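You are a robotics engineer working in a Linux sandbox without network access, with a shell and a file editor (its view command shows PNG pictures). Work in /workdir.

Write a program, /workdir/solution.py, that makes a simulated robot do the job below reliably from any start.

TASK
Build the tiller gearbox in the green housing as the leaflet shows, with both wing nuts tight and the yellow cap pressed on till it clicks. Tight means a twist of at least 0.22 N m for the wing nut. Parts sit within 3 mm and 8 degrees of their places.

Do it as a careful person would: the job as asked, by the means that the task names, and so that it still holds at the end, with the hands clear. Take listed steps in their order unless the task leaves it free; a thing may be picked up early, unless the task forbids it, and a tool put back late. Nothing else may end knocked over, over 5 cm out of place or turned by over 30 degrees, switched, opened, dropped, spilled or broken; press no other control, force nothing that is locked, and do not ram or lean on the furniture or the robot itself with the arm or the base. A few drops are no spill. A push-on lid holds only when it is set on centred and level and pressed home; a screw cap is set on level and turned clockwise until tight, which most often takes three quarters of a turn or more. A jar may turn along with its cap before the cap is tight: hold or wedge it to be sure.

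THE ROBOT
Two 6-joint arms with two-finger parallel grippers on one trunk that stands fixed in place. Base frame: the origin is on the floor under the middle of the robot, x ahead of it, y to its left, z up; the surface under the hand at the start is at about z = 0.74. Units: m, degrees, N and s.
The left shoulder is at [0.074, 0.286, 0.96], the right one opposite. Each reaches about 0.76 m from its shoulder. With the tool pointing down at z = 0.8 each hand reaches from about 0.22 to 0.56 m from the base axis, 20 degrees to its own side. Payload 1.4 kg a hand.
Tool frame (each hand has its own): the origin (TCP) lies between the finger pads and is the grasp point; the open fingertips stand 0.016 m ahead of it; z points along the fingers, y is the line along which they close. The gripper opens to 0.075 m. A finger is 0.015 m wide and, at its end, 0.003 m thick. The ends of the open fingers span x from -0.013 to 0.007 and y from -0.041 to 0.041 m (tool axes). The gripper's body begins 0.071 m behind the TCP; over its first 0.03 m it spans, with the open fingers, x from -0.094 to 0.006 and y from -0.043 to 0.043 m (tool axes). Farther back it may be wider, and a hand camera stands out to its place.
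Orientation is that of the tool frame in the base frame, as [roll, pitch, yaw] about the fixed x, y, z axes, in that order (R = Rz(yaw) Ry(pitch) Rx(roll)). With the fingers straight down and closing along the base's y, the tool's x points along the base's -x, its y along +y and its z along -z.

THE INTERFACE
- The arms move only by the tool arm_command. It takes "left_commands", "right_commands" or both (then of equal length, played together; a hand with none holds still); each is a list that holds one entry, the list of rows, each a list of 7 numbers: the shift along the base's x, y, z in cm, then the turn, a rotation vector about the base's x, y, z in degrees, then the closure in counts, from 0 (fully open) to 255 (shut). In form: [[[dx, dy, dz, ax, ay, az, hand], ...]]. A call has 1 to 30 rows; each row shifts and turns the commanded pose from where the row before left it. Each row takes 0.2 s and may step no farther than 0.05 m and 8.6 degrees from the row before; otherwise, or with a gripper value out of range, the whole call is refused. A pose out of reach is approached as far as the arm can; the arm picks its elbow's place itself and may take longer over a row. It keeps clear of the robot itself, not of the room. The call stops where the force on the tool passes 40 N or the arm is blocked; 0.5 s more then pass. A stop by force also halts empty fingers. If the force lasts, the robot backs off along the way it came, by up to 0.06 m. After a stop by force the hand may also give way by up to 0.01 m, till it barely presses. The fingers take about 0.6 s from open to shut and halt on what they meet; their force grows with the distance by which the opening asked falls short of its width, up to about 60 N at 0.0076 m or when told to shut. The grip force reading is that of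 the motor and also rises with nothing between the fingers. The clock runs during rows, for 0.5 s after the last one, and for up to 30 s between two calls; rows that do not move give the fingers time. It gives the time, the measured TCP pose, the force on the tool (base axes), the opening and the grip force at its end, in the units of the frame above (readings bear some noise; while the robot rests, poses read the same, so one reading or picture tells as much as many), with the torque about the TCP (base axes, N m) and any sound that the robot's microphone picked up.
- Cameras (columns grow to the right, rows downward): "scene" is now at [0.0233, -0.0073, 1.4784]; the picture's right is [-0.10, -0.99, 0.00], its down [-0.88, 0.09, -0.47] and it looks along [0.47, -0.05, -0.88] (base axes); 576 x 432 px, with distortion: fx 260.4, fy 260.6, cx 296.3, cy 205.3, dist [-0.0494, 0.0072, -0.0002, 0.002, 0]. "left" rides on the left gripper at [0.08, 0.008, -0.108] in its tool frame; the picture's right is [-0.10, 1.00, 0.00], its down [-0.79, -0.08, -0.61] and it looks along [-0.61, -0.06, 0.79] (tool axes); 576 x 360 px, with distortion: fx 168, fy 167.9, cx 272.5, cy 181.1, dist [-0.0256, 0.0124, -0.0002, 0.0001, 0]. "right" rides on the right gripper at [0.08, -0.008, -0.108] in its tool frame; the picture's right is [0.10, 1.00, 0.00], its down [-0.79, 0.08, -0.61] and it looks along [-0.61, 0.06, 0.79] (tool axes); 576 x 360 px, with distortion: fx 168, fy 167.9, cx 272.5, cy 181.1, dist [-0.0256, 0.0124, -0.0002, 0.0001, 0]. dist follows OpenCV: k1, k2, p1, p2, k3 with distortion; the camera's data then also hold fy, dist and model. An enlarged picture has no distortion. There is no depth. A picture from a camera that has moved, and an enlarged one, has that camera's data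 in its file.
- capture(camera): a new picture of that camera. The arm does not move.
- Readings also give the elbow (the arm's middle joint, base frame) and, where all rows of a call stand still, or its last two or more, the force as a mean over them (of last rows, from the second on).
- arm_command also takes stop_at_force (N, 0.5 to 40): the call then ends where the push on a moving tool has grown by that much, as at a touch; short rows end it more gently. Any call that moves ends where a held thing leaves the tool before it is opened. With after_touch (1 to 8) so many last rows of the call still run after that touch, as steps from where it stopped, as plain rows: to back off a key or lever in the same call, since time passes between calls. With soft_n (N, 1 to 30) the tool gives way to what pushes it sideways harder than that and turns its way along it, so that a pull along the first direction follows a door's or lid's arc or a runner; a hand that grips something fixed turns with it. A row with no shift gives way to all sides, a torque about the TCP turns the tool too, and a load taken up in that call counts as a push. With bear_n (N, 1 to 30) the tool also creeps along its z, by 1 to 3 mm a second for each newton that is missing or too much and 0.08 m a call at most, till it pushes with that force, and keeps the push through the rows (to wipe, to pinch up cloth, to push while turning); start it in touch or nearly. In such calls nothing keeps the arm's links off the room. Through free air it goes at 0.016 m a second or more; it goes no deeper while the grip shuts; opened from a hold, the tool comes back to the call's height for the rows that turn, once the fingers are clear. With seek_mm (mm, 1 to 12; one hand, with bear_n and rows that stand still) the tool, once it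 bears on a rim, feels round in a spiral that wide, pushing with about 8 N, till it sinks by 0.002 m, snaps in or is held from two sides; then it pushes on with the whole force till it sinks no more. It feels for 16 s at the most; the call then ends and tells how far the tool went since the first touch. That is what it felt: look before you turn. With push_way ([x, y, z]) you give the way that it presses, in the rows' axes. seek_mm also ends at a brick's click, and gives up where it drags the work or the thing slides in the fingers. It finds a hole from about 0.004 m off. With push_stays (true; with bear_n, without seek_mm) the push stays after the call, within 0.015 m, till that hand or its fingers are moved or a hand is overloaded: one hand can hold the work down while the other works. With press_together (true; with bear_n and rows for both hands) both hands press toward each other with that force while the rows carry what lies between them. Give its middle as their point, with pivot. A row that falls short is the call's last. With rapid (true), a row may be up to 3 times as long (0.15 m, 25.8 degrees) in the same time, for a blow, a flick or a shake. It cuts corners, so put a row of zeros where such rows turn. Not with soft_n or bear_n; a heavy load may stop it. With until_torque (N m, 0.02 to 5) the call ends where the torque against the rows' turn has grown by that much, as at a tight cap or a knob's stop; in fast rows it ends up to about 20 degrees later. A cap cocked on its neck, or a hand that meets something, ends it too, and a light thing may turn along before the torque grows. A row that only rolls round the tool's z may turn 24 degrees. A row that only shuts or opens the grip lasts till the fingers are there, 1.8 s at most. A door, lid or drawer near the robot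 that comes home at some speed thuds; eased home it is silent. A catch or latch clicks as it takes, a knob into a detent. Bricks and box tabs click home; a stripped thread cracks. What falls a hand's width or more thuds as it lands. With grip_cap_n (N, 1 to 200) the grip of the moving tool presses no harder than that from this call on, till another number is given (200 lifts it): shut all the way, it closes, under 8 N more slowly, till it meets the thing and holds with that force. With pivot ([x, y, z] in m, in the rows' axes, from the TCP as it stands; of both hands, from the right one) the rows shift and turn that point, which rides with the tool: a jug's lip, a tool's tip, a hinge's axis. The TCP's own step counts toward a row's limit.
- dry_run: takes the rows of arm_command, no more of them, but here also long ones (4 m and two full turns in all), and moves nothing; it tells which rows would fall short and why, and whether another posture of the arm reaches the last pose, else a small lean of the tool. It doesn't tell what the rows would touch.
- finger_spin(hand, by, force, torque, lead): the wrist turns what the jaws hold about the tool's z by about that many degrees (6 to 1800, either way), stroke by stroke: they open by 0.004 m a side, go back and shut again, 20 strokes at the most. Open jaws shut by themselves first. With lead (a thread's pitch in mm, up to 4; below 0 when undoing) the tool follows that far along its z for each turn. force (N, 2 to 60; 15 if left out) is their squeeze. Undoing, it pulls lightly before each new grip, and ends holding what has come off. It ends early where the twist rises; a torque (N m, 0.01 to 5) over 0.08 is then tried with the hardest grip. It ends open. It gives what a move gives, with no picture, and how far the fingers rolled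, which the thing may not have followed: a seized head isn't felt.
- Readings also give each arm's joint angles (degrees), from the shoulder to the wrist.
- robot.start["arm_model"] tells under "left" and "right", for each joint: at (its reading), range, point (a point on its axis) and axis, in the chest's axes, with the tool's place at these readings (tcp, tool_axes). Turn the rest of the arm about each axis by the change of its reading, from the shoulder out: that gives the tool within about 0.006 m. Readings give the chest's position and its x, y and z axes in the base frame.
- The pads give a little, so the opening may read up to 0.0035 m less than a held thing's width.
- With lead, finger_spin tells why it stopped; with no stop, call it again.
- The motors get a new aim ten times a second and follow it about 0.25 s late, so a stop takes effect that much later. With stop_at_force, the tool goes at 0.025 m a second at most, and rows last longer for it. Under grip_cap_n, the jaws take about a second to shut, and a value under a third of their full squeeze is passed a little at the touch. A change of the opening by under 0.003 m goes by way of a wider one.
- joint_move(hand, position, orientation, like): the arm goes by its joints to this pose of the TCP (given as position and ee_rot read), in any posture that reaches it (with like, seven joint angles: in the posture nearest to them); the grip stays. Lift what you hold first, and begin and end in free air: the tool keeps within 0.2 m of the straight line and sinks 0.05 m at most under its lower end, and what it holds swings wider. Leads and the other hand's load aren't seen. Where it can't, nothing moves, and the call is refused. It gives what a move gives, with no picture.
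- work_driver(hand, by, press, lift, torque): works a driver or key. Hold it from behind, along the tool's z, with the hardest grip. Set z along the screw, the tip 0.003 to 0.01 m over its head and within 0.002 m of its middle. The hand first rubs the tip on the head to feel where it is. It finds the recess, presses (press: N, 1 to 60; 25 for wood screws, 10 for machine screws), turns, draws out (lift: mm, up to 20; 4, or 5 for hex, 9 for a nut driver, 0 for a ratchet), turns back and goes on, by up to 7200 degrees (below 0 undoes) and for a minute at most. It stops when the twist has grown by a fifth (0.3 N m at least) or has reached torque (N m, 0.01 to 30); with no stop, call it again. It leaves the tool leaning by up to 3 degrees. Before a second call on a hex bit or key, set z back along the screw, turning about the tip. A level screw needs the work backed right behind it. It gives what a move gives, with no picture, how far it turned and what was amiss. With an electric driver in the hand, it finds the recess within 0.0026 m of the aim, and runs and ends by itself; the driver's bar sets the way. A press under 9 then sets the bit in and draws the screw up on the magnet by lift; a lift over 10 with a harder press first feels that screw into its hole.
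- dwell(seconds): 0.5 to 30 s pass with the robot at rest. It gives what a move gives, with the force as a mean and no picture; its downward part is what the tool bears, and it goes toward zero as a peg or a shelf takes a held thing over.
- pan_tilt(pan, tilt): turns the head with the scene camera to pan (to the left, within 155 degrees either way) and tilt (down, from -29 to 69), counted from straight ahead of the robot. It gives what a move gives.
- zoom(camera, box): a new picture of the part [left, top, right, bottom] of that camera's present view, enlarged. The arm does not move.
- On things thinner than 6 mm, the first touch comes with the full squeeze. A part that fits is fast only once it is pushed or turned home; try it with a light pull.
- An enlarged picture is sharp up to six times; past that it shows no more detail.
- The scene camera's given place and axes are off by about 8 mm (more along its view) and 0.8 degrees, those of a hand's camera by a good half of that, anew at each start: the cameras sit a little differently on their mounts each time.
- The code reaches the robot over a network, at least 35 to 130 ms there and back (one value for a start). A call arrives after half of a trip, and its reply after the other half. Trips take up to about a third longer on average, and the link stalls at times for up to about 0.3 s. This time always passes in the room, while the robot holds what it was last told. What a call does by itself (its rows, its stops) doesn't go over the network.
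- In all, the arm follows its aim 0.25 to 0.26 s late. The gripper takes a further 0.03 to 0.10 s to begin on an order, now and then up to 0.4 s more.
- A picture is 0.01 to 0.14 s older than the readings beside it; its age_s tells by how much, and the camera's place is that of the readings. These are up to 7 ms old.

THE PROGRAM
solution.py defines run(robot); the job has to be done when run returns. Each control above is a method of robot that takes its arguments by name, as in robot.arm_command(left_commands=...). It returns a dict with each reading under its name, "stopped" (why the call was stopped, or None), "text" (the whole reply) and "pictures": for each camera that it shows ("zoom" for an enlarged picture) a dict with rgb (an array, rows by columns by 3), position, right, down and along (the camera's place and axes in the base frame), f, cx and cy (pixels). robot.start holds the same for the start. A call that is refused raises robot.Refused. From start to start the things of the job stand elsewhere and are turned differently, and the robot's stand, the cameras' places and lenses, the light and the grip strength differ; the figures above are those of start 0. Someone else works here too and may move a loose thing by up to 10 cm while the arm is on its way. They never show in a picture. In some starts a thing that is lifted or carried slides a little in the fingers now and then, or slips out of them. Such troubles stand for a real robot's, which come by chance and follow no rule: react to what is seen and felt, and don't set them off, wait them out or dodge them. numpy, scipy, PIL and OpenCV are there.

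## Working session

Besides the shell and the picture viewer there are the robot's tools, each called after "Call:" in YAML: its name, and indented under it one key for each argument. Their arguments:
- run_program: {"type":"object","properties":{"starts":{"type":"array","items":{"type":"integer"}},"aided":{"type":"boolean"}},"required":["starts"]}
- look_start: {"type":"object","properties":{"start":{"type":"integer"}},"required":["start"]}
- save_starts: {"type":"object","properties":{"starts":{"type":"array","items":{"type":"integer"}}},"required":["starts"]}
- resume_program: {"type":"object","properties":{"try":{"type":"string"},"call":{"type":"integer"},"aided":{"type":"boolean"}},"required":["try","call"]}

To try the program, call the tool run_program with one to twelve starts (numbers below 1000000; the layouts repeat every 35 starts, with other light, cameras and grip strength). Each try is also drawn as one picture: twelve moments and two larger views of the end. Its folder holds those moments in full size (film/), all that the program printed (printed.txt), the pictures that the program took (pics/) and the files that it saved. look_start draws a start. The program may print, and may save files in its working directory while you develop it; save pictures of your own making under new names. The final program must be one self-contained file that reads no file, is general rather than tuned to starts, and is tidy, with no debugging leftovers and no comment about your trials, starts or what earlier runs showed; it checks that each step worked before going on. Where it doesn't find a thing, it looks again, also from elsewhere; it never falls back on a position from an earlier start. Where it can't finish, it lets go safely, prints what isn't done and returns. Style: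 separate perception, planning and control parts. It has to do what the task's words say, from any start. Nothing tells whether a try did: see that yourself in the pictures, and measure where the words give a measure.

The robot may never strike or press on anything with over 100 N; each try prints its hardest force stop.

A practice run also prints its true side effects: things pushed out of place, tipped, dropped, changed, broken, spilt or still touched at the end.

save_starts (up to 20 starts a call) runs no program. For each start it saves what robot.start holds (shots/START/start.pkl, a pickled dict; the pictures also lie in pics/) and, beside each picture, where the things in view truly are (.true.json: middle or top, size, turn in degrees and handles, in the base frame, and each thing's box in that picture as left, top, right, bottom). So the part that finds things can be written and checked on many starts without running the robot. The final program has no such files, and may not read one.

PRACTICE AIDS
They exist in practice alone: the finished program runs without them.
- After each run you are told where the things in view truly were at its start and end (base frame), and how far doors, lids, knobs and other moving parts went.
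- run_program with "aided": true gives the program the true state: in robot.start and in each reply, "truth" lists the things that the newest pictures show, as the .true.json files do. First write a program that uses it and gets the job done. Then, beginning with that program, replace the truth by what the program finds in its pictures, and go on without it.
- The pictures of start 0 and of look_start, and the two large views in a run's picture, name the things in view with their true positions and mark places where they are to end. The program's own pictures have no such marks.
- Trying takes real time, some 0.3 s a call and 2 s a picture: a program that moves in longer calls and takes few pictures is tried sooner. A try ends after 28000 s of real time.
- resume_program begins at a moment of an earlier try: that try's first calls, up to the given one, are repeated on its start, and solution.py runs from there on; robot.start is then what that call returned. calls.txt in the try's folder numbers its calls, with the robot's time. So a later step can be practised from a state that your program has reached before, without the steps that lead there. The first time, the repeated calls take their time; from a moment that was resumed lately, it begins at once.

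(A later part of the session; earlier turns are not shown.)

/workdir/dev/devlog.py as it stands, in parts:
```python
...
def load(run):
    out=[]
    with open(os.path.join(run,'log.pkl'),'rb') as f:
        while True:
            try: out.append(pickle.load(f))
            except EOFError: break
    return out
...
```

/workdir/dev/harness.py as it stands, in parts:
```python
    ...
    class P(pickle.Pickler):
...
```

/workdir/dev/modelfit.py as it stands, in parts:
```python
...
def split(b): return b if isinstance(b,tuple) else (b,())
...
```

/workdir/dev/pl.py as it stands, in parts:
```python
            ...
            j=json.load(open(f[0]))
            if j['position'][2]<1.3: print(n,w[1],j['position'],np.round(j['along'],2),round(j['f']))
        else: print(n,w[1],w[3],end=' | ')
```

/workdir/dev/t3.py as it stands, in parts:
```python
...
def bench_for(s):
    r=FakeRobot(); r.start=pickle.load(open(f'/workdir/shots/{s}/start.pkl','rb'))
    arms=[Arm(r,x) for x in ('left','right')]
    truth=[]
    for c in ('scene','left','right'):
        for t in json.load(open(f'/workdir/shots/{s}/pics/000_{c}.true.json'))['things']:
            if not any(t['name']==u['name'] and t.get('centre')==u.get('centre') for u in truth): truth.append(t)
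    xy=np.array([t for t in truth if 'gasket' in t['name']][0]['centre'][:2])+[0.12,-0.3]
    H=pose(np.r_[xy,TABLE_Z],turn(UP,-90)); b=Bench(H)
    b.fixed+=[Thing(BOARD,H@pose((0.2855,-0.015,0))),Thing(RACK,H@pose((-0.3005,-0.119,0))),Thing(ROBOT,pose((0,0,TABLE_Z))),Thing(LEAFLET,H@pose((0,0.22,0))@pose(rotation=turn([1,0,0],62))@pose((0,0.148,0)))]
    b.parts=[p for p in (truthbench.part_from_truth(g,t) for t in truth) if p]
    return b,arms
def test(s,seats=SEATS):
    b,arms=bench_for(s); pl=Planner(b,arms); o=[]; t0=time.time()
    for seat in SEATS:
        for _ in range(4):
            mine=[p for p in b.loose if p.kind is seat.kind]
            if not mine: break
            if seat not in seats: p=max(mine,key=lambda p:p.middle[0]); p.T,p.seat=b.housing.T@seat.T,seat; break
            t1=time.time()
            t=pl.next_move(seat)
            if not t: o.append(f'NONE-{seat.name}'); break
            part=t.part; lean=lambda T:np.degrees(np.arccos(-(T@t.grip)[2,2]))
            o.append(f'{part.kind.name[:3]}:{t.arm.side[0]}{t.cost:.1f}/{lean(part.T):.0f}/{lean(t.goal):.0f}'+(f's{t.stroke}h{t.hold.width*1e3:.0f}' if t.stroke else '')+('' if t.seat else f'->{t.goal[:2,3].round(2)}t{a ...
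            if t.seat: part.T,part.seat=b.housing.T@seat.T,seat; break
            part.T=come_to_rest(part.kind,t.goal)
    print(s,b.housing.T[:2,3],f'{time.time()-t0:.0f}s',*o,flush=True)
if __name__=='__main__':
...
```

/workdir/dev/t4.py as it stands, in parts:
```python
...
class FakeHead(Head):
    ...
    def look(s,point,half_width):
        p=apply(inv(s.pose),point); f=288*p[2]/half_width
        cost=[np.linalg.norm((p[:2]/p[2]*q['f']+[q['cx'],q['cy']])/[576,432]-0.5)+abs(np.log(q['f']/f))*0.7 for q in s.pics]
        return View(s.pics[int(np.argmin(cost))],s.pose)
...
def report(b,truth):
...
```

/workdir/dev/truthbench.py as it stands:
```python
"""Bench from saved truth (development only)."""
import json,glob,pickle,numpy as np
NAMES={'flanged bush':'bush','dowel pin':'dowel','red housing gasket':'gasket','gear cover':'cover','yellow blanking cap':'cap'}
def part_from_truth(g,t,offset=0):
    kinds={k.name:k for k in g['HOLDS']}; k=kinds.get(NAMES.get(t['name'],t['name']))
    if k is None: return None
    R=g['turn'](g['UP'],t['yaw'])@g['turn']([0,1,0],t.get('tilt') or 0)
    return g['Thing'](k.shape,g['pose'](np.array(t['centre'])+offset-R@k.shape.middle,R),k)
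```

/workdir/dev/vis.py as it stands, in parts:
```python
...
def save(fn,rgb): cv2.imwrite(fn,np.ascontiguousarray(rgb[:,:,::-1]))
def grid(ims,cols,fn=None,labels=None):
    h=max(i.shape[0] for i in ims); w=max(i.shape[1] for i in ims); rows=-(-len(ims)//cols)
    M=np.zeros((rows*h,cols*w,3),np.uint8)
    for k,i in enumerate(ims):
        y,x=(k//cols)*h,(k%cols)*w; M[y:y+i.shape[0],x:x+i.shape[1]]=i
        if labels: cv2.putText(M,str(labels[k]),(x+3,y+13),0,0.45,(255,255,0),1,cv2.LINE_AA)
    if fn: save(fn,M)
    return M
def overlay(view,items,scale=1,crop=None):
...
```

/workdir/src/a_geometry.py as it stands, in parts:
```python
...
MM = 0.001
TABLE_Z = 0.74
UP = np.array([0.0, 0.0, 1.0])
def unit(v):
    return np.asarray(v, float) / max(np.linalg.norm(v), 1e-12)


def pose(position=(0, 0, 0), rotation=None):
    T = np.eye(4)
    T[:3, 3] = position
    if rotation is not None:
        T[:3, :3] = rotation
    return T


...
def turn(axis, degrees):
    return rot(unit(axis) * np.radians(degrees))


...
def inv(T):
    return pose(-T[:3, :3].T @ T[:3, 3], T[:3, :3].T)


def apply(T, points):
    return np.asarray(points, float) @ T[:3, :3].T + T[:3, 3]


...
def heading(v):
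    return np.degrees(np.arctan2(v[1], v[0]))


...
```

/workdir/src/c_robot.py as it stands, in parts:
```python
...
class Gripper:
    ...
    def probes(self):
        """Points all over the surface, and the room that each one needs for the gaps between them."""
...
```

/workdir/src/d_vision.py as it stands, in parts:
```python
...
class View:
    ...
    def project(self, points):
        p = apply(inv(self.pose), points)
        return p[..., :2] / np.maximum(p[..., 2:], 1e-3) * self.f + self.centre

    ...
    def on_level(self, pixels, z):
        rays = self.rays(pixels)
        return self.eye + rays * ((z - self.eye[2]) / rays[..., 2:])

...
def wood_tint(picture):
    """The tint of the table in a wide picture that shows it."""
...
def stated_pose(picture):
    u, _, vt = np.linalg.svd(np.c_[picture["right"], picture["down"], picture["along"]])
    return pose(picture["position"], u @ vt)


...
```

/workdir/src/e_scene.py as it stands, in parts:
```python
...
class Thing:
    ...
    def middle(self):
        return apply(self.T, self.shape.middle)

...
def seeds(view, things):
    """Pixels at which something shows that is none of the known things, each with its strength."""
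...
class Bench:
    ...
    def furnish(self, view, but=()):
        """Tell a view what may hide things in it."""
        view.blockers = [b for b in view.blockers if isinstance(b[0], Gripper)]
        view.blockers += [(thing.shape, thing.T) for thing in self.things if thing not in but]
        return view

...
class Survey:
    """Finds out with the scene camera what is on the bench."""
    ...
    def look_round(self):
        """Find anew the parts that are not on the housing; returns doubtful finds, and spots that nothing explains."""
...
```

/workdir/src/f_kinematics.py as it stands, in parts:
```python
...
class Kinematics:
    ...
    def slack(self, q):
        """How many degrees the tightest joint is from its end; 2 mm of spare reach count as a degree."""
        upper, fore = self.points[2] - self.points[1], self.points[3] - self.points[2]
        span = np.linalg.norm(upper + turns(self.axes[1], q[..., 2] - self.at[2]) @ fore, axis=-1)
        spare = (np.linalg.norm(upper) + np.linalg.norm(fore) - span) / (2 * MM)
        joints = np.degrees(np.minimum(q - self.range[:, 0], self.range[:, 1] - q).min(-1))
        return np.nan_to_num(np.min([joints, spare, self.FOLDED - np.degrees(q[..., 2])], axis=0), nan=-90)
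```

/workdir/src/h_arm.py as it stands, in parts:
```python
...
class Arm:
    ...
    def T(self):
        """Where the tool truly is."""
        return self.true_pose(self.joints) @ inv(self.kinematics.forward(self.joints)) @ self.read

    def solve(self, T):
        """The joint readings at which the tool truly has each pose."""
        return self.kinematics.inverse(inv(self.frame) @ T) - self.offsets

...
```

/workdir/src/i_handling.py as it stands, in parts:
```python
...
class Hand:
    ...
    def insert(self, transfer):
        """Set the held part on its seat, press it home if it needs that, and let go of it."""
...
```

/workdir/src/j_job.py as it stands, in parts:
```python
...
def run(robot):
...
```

```bash
cd /workdir && sleep 120; cat /tmp/t3a.txt /tmp/t3b.txt; cat dev/t4.py
```

```text
20 [0.52 0.03] 16s bus:l1.0/5/5 bus:r2.9/25/25 bus:r8.1/45/45 inp:l1.1/10/10 dou:r8.6/50/50 out:r2.3/25/25 dow:l3.2/30/30 dow:r1.3/10/10 gas:l1.4/10/10 cov:l3.0/30/30 win:l11.9/40/40->[ 0.34 -0.  ]t0(2s) win:l2.9/10/10s195h16 NONE-right wing nut cap:r4.6/30/30
21 [ 0.52 -0.02] 35s bus:l1.9/20/20 bus:r2.0/20/20 bus:r1.3/10/10 inp:l2.0/20/20 dou:r2.3/25/25 out:r3.4/30/30 dow:r3.3/30/30 dow:r0.7/0/0 gas:l2.3/15/15 cov:l3.7/30/30 win:l9.0/20/20s120h16 win:r3.4/10/10s195h16 NONE-cap
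22 [0.47 0.08] 56s bus:l1.9/20/20 bus:r2.6/25/25 bus:r13.4/45/35->[ 0.38 -0.38]t100(43s) bus:r5.1/26/50 inp:l0.7/0/0 dou:r5.7/40/40 out:r4.8/40/40 dow:r4.0/35/35 dow:r3.0/15/15 gas:l1.0/0/0 cov:l1.9/20/20 win:l2.4/5/5s195h16 win:r3.8/10/10s195h16 cap:l1.3/0/0
23 [ 0.42 -0.12] 6s bus:r0.7/0/0 bus:r0.7/0/0 bus:r0.7/0/0 inp:r4.0/35/35 dou:r1.5/10/10 out:r0.7/0/0 dow:r0.7/0/0 dow:r1.4/10/10 gas:l2.4/15/15 cov:l3.1/25/25 win:r2.5/10/10s195h16 win:r5.4/20/20s195h37 cap:r2.5/10/10
28 [0.47 0.03] 9s bus:r2.5/25/25 bus:r1.7/5/5 bus:r1.0/5/5 inp:l0.7/0/0 dou:r3.2/30/30 out:r1.1/5/5 dow:r3.0/25/25 dow:r0.7/0/0 gas:l1.0/0/0 cov:l1.2/15/15 win:l2.5/10/10s195h16 win:l6.5/0/0->[ 0.29 -0.  ]t0(2s) win:r2.4/10/10s195h16 cap:r5.8/35/35
29 [0.37 0.03] 11s bus:l0.7/0/0 bus:r1.0/10/10 bus:l1.4/15/15 inp:l0.7/0/0 dou:r1.0/10/10 out:r0.7/0/0 dow:r0.7/0/0 dow:r0.7/0/0 gas:l1.0/0/0 cov:l0.7/0/0 win:l4.3/20/20s195h16 win:l8.4/25/25->[0.43 0.3 ]t0(3s) win:l2.7/10/10s195h16 cap:r1.3/0/0
30 [0.42 0.03] 8s bus:l0.7/0/0 bus:l0.7/0/0 bus:r0.8/0/0 inp:r1.7/20/20 dou:r0.8/5/5 out:r0.7/0/0 dow:r1.5/10/10 dow:r3.1/30/30 gas:l1.0/0/0 cov:l2.1/20/20 win:l2.4/5/5s195h16 win:r7.9/30/30s195h16 cap:r3.4/15/15
31 [ 0.37 -0.02] 6s bus:l0.8/5/5 bus:l0.7/0/0 bus:r0.7/0/0 inp:r0.7/5/5 dou:r0.7/0/0 out:r1.3/10/10 dow:r0.7/0/0 dow:r1.1/5/5 gas:l1.0/0/0 cov:l0.7/5/5 win:l2.4/5/5s195h16 win:r6.0/5/5s195h16 cap:r1.3/0/0
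32 [0.47 0.08] 15s bus:l3.4/30/30 bus:r2.6/25/25 inp:l19.2/31/31->[0.31 0.5 ]t99(3s) inp:l9.5/34/65 dou:r2.9/25/25 out:r2.1/15/15 dow:r4.0/35/35 dow:r1.7/15/15 gas:l1.0/0/0 cov:l0.9/5/5 win:l2.4/5/5s195h16 win:l8.6/5/5->[0.29 0.05]t0(2s) win:r3.7/10/10s195h16 cap:l1.3/0/0
33 [ 0.37 -0.07] 35s bus:r0.7/0/0 bus:r0.7/0/0 bus:r0.7/0/0 inp:r1.9/20/20 dou:r0.7/0/0 out:l3.5/36/30 dow:r0.7/0/0 dow:l0.7/0/0 gas:l1.3/0/0 cov:l1.1/5/5 win:r7.4/20/20->[ 0.25 -0.06]t0(10s) win:r2.3/5/5s195h16 win:r18.6/25/25->[ 0.21 -0.08]t0(12s) win:r8.3/15/15s120h16 cap:r1.3/0/0
"""t4.py KEY... : survey on recorded pictures. KEY = run prefix such as 026_start12 ; 'a','b' = halves of all"""
from vis import *
import time,pickle,os,glob
use(globals()); LOG=lambda *a:None
NAMES={'flanged bush':'bush','dowel pin':'dowel','red housing gasket':'gasket','gear cover':'cover','yellow blanking cap':'cap'}
ALL=[f'007_start{k}' for k in range(12)]+[f'026_start{k}' for k in (12,13,14,15,16,17,18,19,39,46)]+['025_start2']
class FakeHead(Head):
    def __init__(s,run):
        L=load(run); Z=[e for e in L if e[1]=='zoom' and e[2]['camera']=='scene']; Z=Z[-16:] if '007' in run else Z[:22]
        s.pics=[pic(run,e) for e in Z]; s.pose=stated_pose(s.pics[-1]); s.truth={}
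        for e in (L if '025' not in run else load('/workdir/runs/007_start2')):
            for t in e[3].get('truth',[]): s.truth[t['name'],tuple(np.round(t['centre'],2))]=t
        s.truth=list(s.truth.values())
        wood=wood_tint(pic(run,next(e for e in L[::-1] if e[1]=='capture' and e[2]['camera']=='scene')) if any(e[1]=='capture' for e in L) else s.pics[0])
        for q in s.pics: q['wood']=wood
    def look(s,point,half_width):
        p=apply(inv(s.pose),point); f=288*p[2]/half_width
        cost=[np.linalg.norm((p[:2]/p[2]*q['f']+[q['cx'],q['cy']])/[576,432]-0.5)+abs(np.log(q['f']/f))*0.7 for q in s.pics]
        return View(s.pics[int(np.argmin(cost))],s.pose)
def survey(key):
    head=FakeHead('/workdir/runs/'+key); return Survey(head),head
def report(b,truth):
    big=[(p.middle-t['centre']) for p in b.parts for t in truth if NAMES.get(t['name'],t['name'])==p.kind.name and p.kind in (COVER,PINION,OUTPUT,DOUBLE,GASKET)]
    offset=np.median(big,axis=0)*[1,1,0]
    out=[]; left=list(b.parts); bad=[]
    for t in truth:
        n=NAMES.get(t['name'],t['name'])
        if 'leaf' in n or 'tin' in n or 'carton' in n: continue
        at=np.array(t['centre'])+offset
        c=[p for p in left if p.kind.name==n and np.linalg.norm(p.middle-at)<0.015]
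        if not c: out.append(f'MISSED {n} {t["centre"]} {t.get("tilt")}'); bad.append(at); continue
        p=c[0]; left.remove(p); dz=(p.middle-at)[2]; tt=t.get("tilt") or 0
        o=(f'(tilt {p.tilt:.0f}/{tt})' if abs(p.tilt-tt)>8 or tt>8 else '')+(f'(yaw)' if n=='cover' and abs(wrap(heading(p.T[:3,0])-t['yaw']))>5 else '')+(f'(dz {dz*1e3:.0f})' if abs(dz)>0.004 else '')
        if o or p.score<p.kind.sure: out.append(f'{n[:3]}{p.score*100:.0f}'+o); bad+=[at] if abs(p.tilt-tt)>8 else []
    return ' '.join(out+[f'FALSE {p.kind.name} {p.middle.round(3)} {p.score:.2f} tilt {p.tilt:.0f}' for p in left]),bad+[p.middle for p in left]
if __name__=='__main__':
  keys=ALL[::2] if sys.argv[1]=='a' else ALL[1::2] if sys.argv[1]=='b' else sys.argv[1:]
  for key in keys:
    t0=time.time(); s,head=survey(key); t1=time.time(); doubtful,spots=s.look_round(); b=s.bench
    text,bad=report(b,head.truth)
    print(key,f'{t1-t0:.0f}s {time.time()-t1:.0f}s spots {len(spots)}',text,'| doubtful',[f'{p.kind.name[:3]}{p.score*100:.0f} {p.middle[:2].round(2)} t{p.tilt:.0f}' for p in doubtful if b.missing(p.kind)][:6],flush=True)
    for k,p in enumerate(bad):
        v=b.furnish(head.look(p,0.16)); im=overlay(v,[(t.shape,t.T) for t in b.parts],2); c=(v.project(p)*2).astype(int)
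        for _,u in seeds(v,b.things): cv2.circle(im,tuple((u*2).astype(int).tolist()),5,(255,0,0),1)
        im=cv2.copyMakeBorder(im,140,140,140,140,cv2.BORDER_CONSTANT)[max(c[1],0):c[1]+280,max(c[0],0):c[0]+280]
        if im.size: cv2.putText(im:=im.copy(),key,(3,14),0,0.5,(255,255,0),1); save(f'/workdir/view/d{key}_{k}.png',im)
```

```bash
cd /workdir && cat > /tmp/q4.py <<'E'
import sys; sys.path.insert(0,'/workdir/dev')
from t3 import *
b,arms=bench_for(21); arm=arms[1]; base=arm.kinematics.base
print(base, np.degrees(arm.kinematics.range).round())
out=unit((np.array([0.777,-0.417,0])-base)*[1,1,0])
for opening,tipz in ((0.0,0.010),(0.045,0.003)):
  for phi in range(0,181,15):
    best=(0,)
    for lean in range(20,90,2):
        R=turn(UP,heading(out))@turn([0,1,0],-lean)@turn(UP,phi)@np.diag([-1.,1,-1])
        rs=np.arange(0.55,0.8,0.002)
        tools=np.array([pose(np.r_[(base+out*r)[:2],TABLE_Z+tipz]-R@[0,0,0.016],R) for r in rs])
        pts,room=probes(round(opening/MM)); P=apply(tools[0],pts); far=pts[:,2]<0.0
        m=(P[far,2]-TABLE_Z-room[far]*0.5).min()
        if m<0: continue
        ok=arm.kinematics.slack(arm.solve(tools))>1
        if ok.any(): best=max(best,(rs[ok].max().round(3),lean,round(m*1e3,1)))
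    print(opening,phi,best)
E
python3 /tmp/q4.py; tail -n +5 /tmp/t3a.txt; tail -n +7 /tmp/t3b.txt
```

```text
[ 0.06  -0.3    0.919] [[-148.  173.]
 [ -88.  118.]
 [   2.  175.]
 [ -88.   88.]
 [   2.  178.]
 [-118.  118.]]
0.0 0 (np.float64(0.694), 48, np.float64(4.7))
0.0 15 (np.float64(0.696), 48, np.float64(2.7))
0.0 30 (np.float64(0.704), 50, np.float64(0.9))
0.0 45 (np.float64(0.714), 52, np.float64(4.9))
0.0 60 (np.float64(0.74), 60, np.float64(0.1))
0.0 75 (np.float64(0.75), 64, np.float64(2.6))
0.0 90 (np.float64(0.752), 64, np.float64(2.8))
0.0 105 (np.float64(0.736), 52, np.float64(3.4))
0.0 120 (np.float64(0.702), 38, np.float64(13.9))
0.0 135 (0,)
0.0 150 (0,)
0.0 165 (0,)
0.0 180 (0,)
0.045 0 (np.float64(0.686), 46, np.float64(3.1))
0.045 15 (np.float64(0.688), 46, np.float64(1.3))
0.045 30 (np.float64(0.69), 46, np.float64(1.1))
0.045 45 (np.float64(0.674), 40, np.float64(0.9))
0.045 60 (np.float64(0.664), 36, np.float64(1.2))
0.045 75 (np.float64(0.674), 36, np.float64(0.4))
0.045 90 (np.float64(0.682), 36, np.float64(0.8))
0.045 105 (np.float64(0.678), 32, np.float64(0.6))
0.045 120 (np.float64(0.68), 30, np.float64(0.6))
0.045 135 (0,)
0.045 150 (0,)
0.045 165 (0,)
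0.045 180 (0,)
24 [ 0.37 -0.02] 15s bus:l0.7/0/0 bus:r0.7/0/0 bus:r0.7/0/0 inp:r0.7/0/0 dou:l1.5/10/10 out:r0.7/0/0 dow:r0.7/0/0 dow:r1.3/15/15 gas:l1.0/0/0 cov:l0.7/5/5 win:r4.0/10/10s195h37 win:r10.6/15/15s120h37 cap:r1.3/0/0
25 [0.47 0.08] 5s bus:l0.7/0/0 bus:l0.8/0/0 bus:r1.8/20/20 inp:r5.4/40/40 dou:l2.6/25/25 out:r2.3/25/25 dow:l1.4/15/15 gas:l1.0/0/0 cov:l1.8/20/20 win:l2.4/5/5s195h16 win:r4.0/10/10s195h16 cap:l1.3/0/0
```

```bash
cd /workdir && cat > dev/t19.py <<'E'
"""t19.py RUN_startN [k]: survey on the first pictures of a plain run"""
from t4 import *
import json
class PlainHead(FakeHead):
    def __init__(s,run):
        s.pics=[]
        for f in sorted(glob.glob(run+'/pics/*.json'),key=lambda f:int(os.path.basename(f).split('_')[0])):
            j=json.load(open(f))
            if j['position'][2]>1.3 and 'true' not in f and not os.path.basename(f).startswith('000'):
                j['rgb']=cv2.imread(f[:-4]+'png')[:,:,::-1].copy()
                if 'zoom' in f: s.pics.append(j)
                else: wide=j
            if len(s.pics)>=20: break
        s.pose=stated_pose(s.pics[-1]); wood=wood_tint(wide)
        for q in s.pics: q['wood']=wood
        n=int(run.split('start')[-1])%35; s.truth=[]
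        for c in ('scene','left','right'):
            for t in json.load(open(f'/workdir/shots/{n}/pics/000_{c}.true.json'))['things']:
                if not any(t['name']==u['name'] and t.get('centre')==u.get('centre') for u in s.truth): s.truth.append(t)
if __name__=='__main__':
  for key in sys.argv[1:]:
    t0=time.time(); head=PlainHead('/workdir/runs/'+key); s=Survey(head); doubtful,spots=s.look_round(); b=s.bench
    text,bad=report(b,head.truth)
    print(key,f'{time.time()-t0:.0f}s',b.housing.T[:3,3],'spots',[p[:2].round(2) for p in spots],text,'| doubtful',[f'{p.kind.name[:3]}{p.score*100:.0f} {p.middle[:2].round(2)} t{p.tilt:.0f}' for p in doubtful][:8],flush=True)
    print([f'{p.kind.name[:3]}{p.score*100:.0f} {p.middle.round(3)} t{p.tilt:.0f}' for p in b.parts])
    for k,p in enumerate(bad):
        v=b.furnish(head.look(p,0.16)); im=overlay(v,[(t.shape,t.T) for t in b.parts],2); c=(v.project(p)*2).astype(int)
        for _,u in seeds(v,b.things): cv2.circle(im,tuple((u*2).astype(int).tolist()),5,(255,0,0),1)
        im=cv2.copyMakeBorder(im,140,140,140,140,cv2.BORDER_CONSTANT)[max(c[1],0):c[1]+280,max(c[0],0):c[0]+280]
        if im.size: cv2.putText(im:=im.copy(),key,(3,14),0,0.5,(255,255,0),1); save(f'/workdir/view/d{key}_{k}.png',im)
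E
rm -f view/*; python3 dev/t19.py 044_start20 044_start21; ls view; tail -n +7 /tmp/t3a.txt; tail -n +7 /tmp/t3b.txt
```

```text
044_start20 39s [0.525 0.019 0.74 ] spots [array([ 0.73, -0.18]), array([ 0.73, -0.18]), array([0.72, 0.24]), array([0.34, 0.36]), array([0.34, 0.36]), array([0.35, 0.27]), array([0.35, 0.27]), array([0.34, 0.24]), array([0.44, 0.36]), array([0.44, 0.27]), array([0.27, 0.32]), array([0.24, 0.29]), array([0.26, 0.28]), array([0.45, 0.14]), array([0.27, 0.46]), array([ 0.3 , -0.54]), array([ 0.45, -0.1 ]), array([0.27, 0.37]), array([0.34, 0.31]), array([ 0.24, -0.35]), array([ 0.24, -0.27]), array([ 0.56, -0.25]), array([ 0.37, -0.14]), array([ 0.31, -0.26]), array([ 0.68, -0.16]), array([ 0.68, -0.16]), array([0.8 , 0.39]), array([ 0.28, -0.48]), array([ 0.3 , -0.39]), array([ 0.29, -0.42]), array([0.36, 0.24])] MISSED bush [0.717, -0.398, 0.751] 0 MISSED double gear [0.733, -0.299, 0.772] 0 | doubtful []
['gas77 [0.404 0.319 0.758] t0', 'cov76 [0.628 0.39  0.762] t0', 'inp76 [ 0.374 -0.016  0.781] t1', 'bus70 [ 0.41  -0.069  0.751] t0', 'win67 [0.682 0.217 0.75 ] t1', 'win57 [ 0.651 -0.005  0.75 ] t0', 'dow69 [ 0.479 -0.366  0.761] t0', 'out59 [ 0.531 -0.452  0.785] t0', 'dow76 [ 0.442 -0.114  0.752] t1', 'bus72 [ 0.527 -0.329  0.76 ] t0', 'cap71 [ 0.337 -0.249  0.746] t1']
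044_start21 29s [ 0.523 -0.026  0.74 ] spots [array([ 0.38, -0.01]), array([ 0.37, -0.64]), array([0.34, 0.31]), array([0.77, 0.21]), array([0.34, 0.22]), array([0.44, 0.31]), array([ 0.59, -0.24]), array([0.45, 0.09]), array([0.33, 0.19]), array([0.26, 0.26]), array([0.26, 0.29]), array([0.43, 0.22]), array([ 0.24, -0.37]), array([0.26, 0.33]), array([ 0.3 , -0.58]), array([0.34, 0.26]), array([ 0.28, -0.5 ]), array([ 0.24, -0.29]), array([0.26, 0.39])] MISSED bush [0.578, -0.237, 0.76] 0 MISSED wing nut [0.377, -0.007, 0.749] 0 MISSED cap [0.777, -0.417, 0.745] 0 | doubtful ['bus47 [ 0.58 -0.24] t1', 'bus45 [ 0.59 -0.24] t180', 'win36 [ 0.39 -0.01] t127', 'bus39 [ 0.58 -0.24] t12']
['gas74 [0.399 0.273 0.758] t0', 'cov75 [0.6   0.366 0.762] t0', 'inp74 [0.39  0.033 0.781] t0', 'win66 [ 0.398 -0.105  0.75 ] t1', 'bus71 [0.32  0.07  0.751] t1', 'dow80 [ 0.355 -0.128  0.752] t1', 'dou61 [ 0.379 -0.365  0.782] t1', 'out62 [ 0.606 -0.09   0.785] t0', 'bus63 [ 0.462 -0.432  0.76 ] t0', 'dow69 [ 0.49  -0.281  0.761] t0']
d044_start20_0.png
d044_start20_1.png
d044_start21_0.png
d044_start21_1.png
d044_start21_2.png
26 [ 0.37 -0.02] 35s bus:r0.7/0/0 bus:r0.7/0/0 bus:r0.8/0/0 inp:r0.7/0/0 dou:r1.5/16/20 out:r13.7/50/50 dow:l0.7/0/0 dow:r0.7/0/0 gas:l1.0/0/0 cov:l0.7/5/5 win:r3.9/10/10s195h37 win:r14.5/20/20->[0.21 0.01]t0(15s) win:r9.2/15/15s120h16 cap:r1.3/0/0
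27 [0.42 0.08] 4s bus:l0.7/0/0 bus:l0.7/0/0 bus:r1.7/10/10 inp:r2.9/25/25 dou:l2.3/25/25 out:r0.9/5/5 dow:l1.8/20/20 dow:r1.2/10/10 gas:l1.0/0/0 cov:l0.7/0/0 win:l2.5/10/10s195h16 win:r3.9/5/5s195h37 cap:l1.3/0/0
34 [0.52 0.03] 78s bus:l1.0/5/5 bus:r2.9/25/25 bus:r12.9/35/45->[0.33 0.09]t100(45s) bus:l4.8/31/45 inp:r3.9/35/35 dou:r12.7/60/60 out:r2.3/25/25 dow:l3.2/30/30 dow:r7.8/45/45 gas:l1.4/10/10 cov:l2.3/25/25 win:l3.1/10/10s195h16 win:r10.0/25/25s120h37 cap:r4.6/30/30
```

```bash
cd /workdir && cat > /tmp/q5.py <<'E'
import sys; sys.path.insert(0,'/workdir/dev')
from t19 import *
import t4; t4.LOG=print
ims=[]
for key in ('044_start20','044_start21'):
    head=PlainHead('/workdir/runs/'+key); s=Survey(head); b=s.bench
    v=head.look(apply(b.housing.T,(0,0.25,0.1)),0.42); ims.append(overlay(v,[(t.shape,t.T) for t in b.fixed]))
    v=head.look(np.array([0.65,-0.48,0.75]),0.16); ims.append(overlay(v,[(t.shape,t.T) for t in b.fixed]))
    v=head.look(np.array([0.65,-0.25,0.75]),0.16); ims.append(overlay(v,[(t.shape,t.T) for t in b.fixed]))
grid(ims,3,'/workdir/view/a.png')
E
rm -f view/*; python3 /tmp/q5.py
```

```text
housing [0.525 0.019 0.74 ] -89.6 leaflet 0.79 [-0.016  0.29   0.13 ] 3
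housing [ 0.523 -0.026  0.74 ] -89.2 leaflet 0.78 [-0.017  0.318  0.129] 3
```

View /workdir/view/a.png

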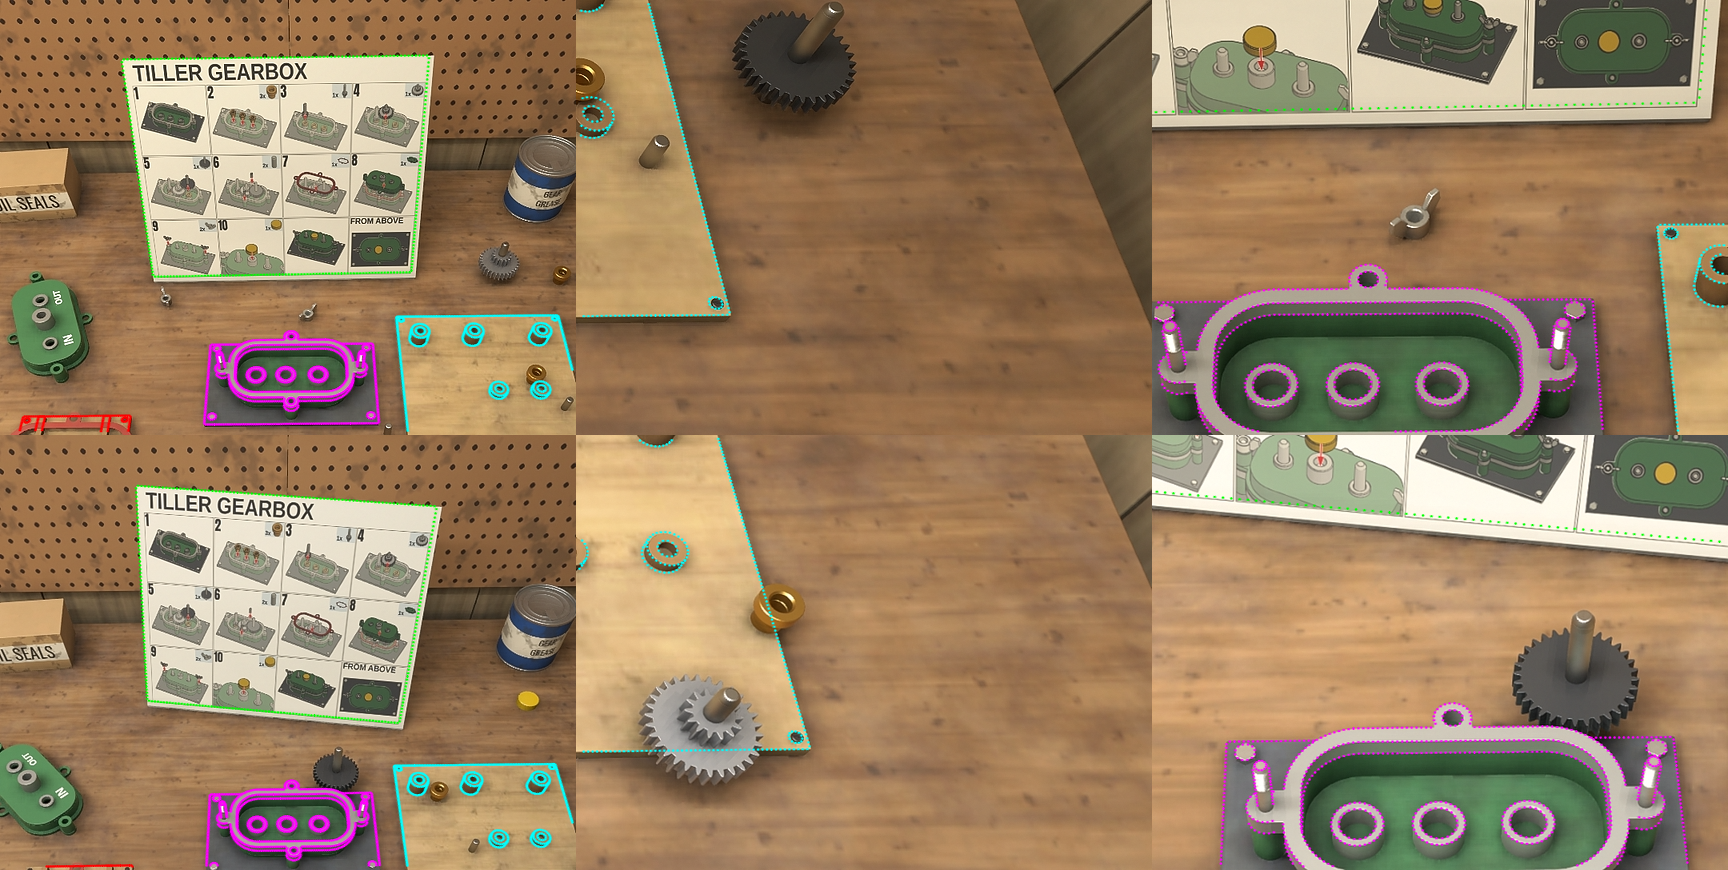

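```bash
cd /workdir && sed -i 's/len(s.pics)>=20/len(s.pics)>=22/' dev/t19.py && sed -i "s/'spots',\[p\[:2\].round(2) for p in spots\]/'spots',*[p[:2].round(2) for p in spots[:5]]/" dev/t19.py && rm -f view/* && (python3 dev/t19.py 044_start20 & python3 dev/t19.py 044_start21; wait); rm -f view/*; python3 /tmp/q5.py
```

```text
044_start20 12s [0.525 0.019 0.74 ] spots [ 0.73 -0.18] [0.72 0.24] [0.34 0.36] [0.34 0.36] [0.35 0.27]  | doubtful []
['gas77 [0.404 0.319 0.758] t0', 'cov76 [0.628 0.39  0.762] t0', 'inp76 [ 0.374 -0.016  0.781] t1', 'bus70 [ 0.41  -0.069  0.751] t0', 'win67 [0.682 0.217 0.75 ] t1', 'win57 [ 0.651 -0.005  0.75 ] t0', 'dou63 [ 0.742 -0.309  0.773] t0', 'dow69 [ 0.479 -0.366  0.761] t0', 'dow76 [ 0.442 -0.114  0.752] t1', 'out59 [ 0.531 -0.452  0.785] t0', 'bus68 [ 0.726 -0.41   0.751] t0', 'bus72 [ 0.527 -0.329  0.76 ] t0', 'cap71 [ 0.337 -0.249  0.746] t1']
044_start21 19s [ 0.523 -0.026  0.74 ] spots [ 0.38 -0.01] [ 0.72 -0.2 ] [ 0.37 -0.64] [0.34 0.31] [0.77 0.21] MISSED wing nut [0.377, -0.007, 0.749] 0 | doubtful ['win36 [ 0.39 -0.01] t127']
['gas74 [0.399 0.273 0.758] t0', 'cov75 [0.6   0.366 0.762] t0', 'inp74 [0.39  0.033 0.781] t0', 'win66 [ 0.398 -0.105  0.75 ] t1', 'bus71 [0.32  0.07  0.751] t1', 'dow80 [ 0.355 -0.128  0.752] t1', 'dou61 [ 0.379 -0.365  0.782] t1', 'out62 [ 0.606 -0.09   0.785] t0', 'bus63 [ 0.462 -0.432  0.76 ] t0', 'bus68 [ 0.584 -0.242  0.76 ] t0', 'dow69 [ 0.49  -0.281  0.761] t0', 'cap68 [ 0.786 -0.42   0.746] t0']
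housing [0.525 0.019 0.74 ] -89.6 leaflet 0.79 [-0.016  0.29   0.13 ] 3
housing [ 0.523 -0.026  0.74 ] -89.2 leaflet 0.78 [-0.017  0.318  0.129] 3
```

View /workdir/view/a.png

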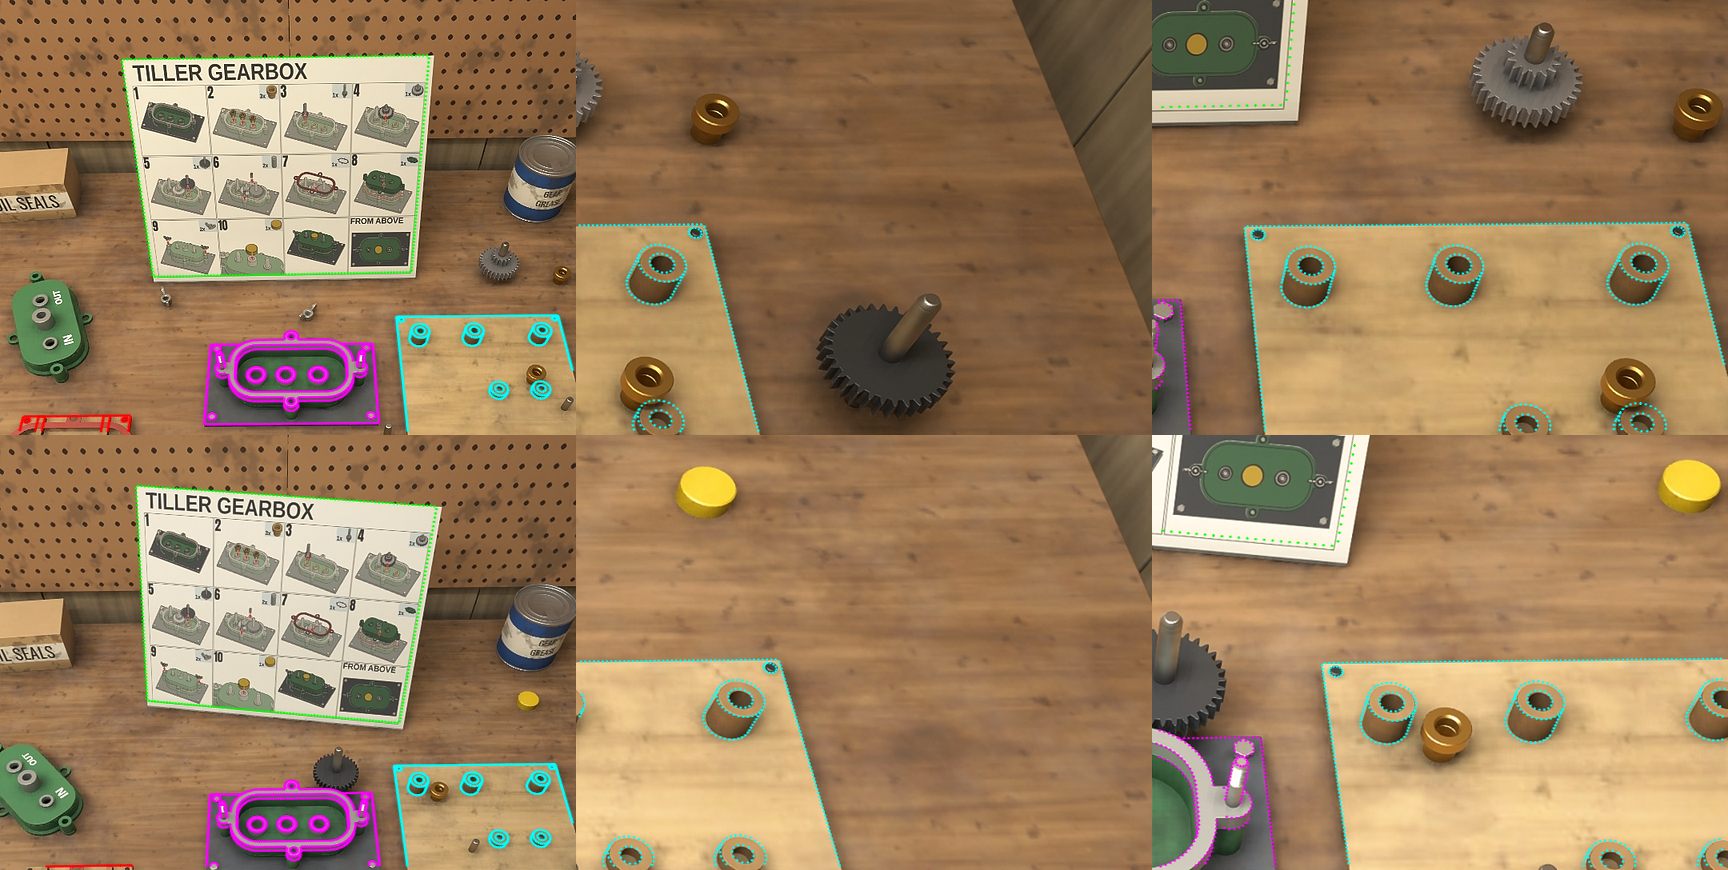

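```bash
cd /workdir && cat > /tmp/q3.py <<'E'
import json,numpy as np
P=[];O={}
for s in range(35):
    things=[]
    for c in ('scene','left','right'):
        for t in json.load(open(f'/workdir/shots/{s}/pics/000_{c}.true.json'))['things']:
            if not any(t['name']==u['name'] and t.get('centre')==u.get('centre') for u in things): things.append(t)
    g=[t for t in things if 'gasket' in t['name']]
    H=np.array(g[0]['centre'][:2])+[0.12,-0.3]
    for t in things:
        d=np.array(t['centre'][:2])-H
        if 'leaf' in t['name']: continue
        P.append((-d[1],d[0],s,t['name'],t.get('tilt')))
        if s>=20 and (t.get('tilt') or 0)>4: print(s,t['name'],t['centre'],t['yaw'],t['tilt'])
for k in (0,1):
    P.sort(key=lambda p:p[k]); print([(round(p[k],3),)+p[2:4] for p in P[:5]+P[-7:]])
E
python3 /tmp/q3.py | sed 's/np.float64//g'; cat > /tmp/q5.py <<'E'
import sys; sys.path.insert(0,'/workdir/dev')
from t19 import *
import t4; t4.LOG=print
for key,px in (('044_start20',[(530,220),(505,200),(76,217),(40,221)]),('044_start21',[(525,235),(498,215),(72,230),(30,235)])):
    head=PlainHead('/workdir/runs/'+key); s=Survey(head); b=s.bench
    v=head.look(apply(b.housing.T,(0,0.25,0.1)),0.42)
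    print(apply(inv(b.housing.T),v.on_level(np.array(px),TABLE_Z)))
E
python3 /tmp/q5.py
```

```text
22 flanged bush [0.272, -0.141, 0.751] -144.0 180
26 double gear [0.443, -0.156, 0.769] -68.0 36
32 input pinion [0.6, 0.056, 0.752] 0.0 99
33 output gear [0.462, -0.123, 0.774] 63.0 60
34 flanged bush [0.317, -0.336, 0.751] -32.0 180
[((-0.416), 26, 'gear cover'), ((-0.391), 21, 'gear cover'), ((-0.371), 9, 'gear cover'), ((-0.371), 20, 'gear cover'), ((-0.371), 27, 'gear cover'), ((0.464), 16, 'flanged bush'), ((0.465), 32, 'flanged bush'), ((0.467), 1, 'dowel pin'), ((0.47), 20, 'output gear'), ((0.475), 5, 'double gear'), ((0.478), 23, 'dowel pin'), ((0.484), 15, 'flanged bush')]
[((-0.212), 3, 'dowel pin'), ((-0.209), 13, 'dowel pin'), ((-0.206), 11, 'dowel pin'), ((-0.203), 34, 'flanged bush'), ((-0.202), 21, 'flanged bush'), ((0.222), 25, 'input pinion'), ((0.226), 3, 'yellow blanking cap'), ((0.234), 34, 'double gear'), ((0.239), 18, 'input pinion'), ((0.257), 21, 'yellow blanking cap'), ((0.258), 16, 'output gear'), ((0.274), 26, 'output gear')]
housing [0.525 0.019 0.74 ] -89.6 leaflet 0.79 [-0.016  0.29   0.13 ] 3
[[ 0.411  0.339  0.   ]
 [ 0.376  0.39   0.   ]
 [-0.374  0.354  0.   ]
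 [-0.434  0.344  0.   ]]
housing [ 0.523 -0.026  0.74 ] -89.2 leaflet 0.78 [-0.017  0.318  0.129] 3
[[ 0.413  0.337 -0.   ]
 [ 0.376  0.387 -0.   ]
 [-0.373  0.359  0.   ]
 [-0.443  0.348  0.   ]]
```

```bash
cd /workdir && cat > /tmp/q6.py <<'E'
import sys; sys.path.insert(0,'/workdir/dev')
from t3 import *
ims=[]
for s in range(35):
    b,arms=bench_for(s); p=pickle.load(open(f'/workdir/shots/{s}/start.pkl','rb'))['pictures']['scene']
    X,Y=np.meshgrid(np.arange(-0.6,0.66,0.004),np.arange(0.5,0.2,-0.004))
    P=apply(inv(stated_pose(p)),apply(b.housing.T,np.stack([X,Y,0*X],-1).reshape(-1,3)))
    Km=np.array([[p['f'],0,p['cx']],[0,p['f'],p['cy']],[0,0,1]])
    uv=cv2.projectPoints(P,np.zeros(3),np.zeros(3),Km,np.array(p['dist']))[0].reshape(*X.shape,2).astype(np.float32)
    im=cv2.remap(p['rgb'],uv,None,cv2.INTER_LINEAR).copy(); r=int((0.5-0.325)/0.004); im[r,::2]=(0,255,0)
    cv2.putText(im,str(s),(2,12),0,0.45,(255,255,0),1); ims.append(im)
vis.grid(ims,4,'/workdir/view/a.png')
E
rm -f view/*; python3 /tmp/q6.py
```

```text
(no output)
```

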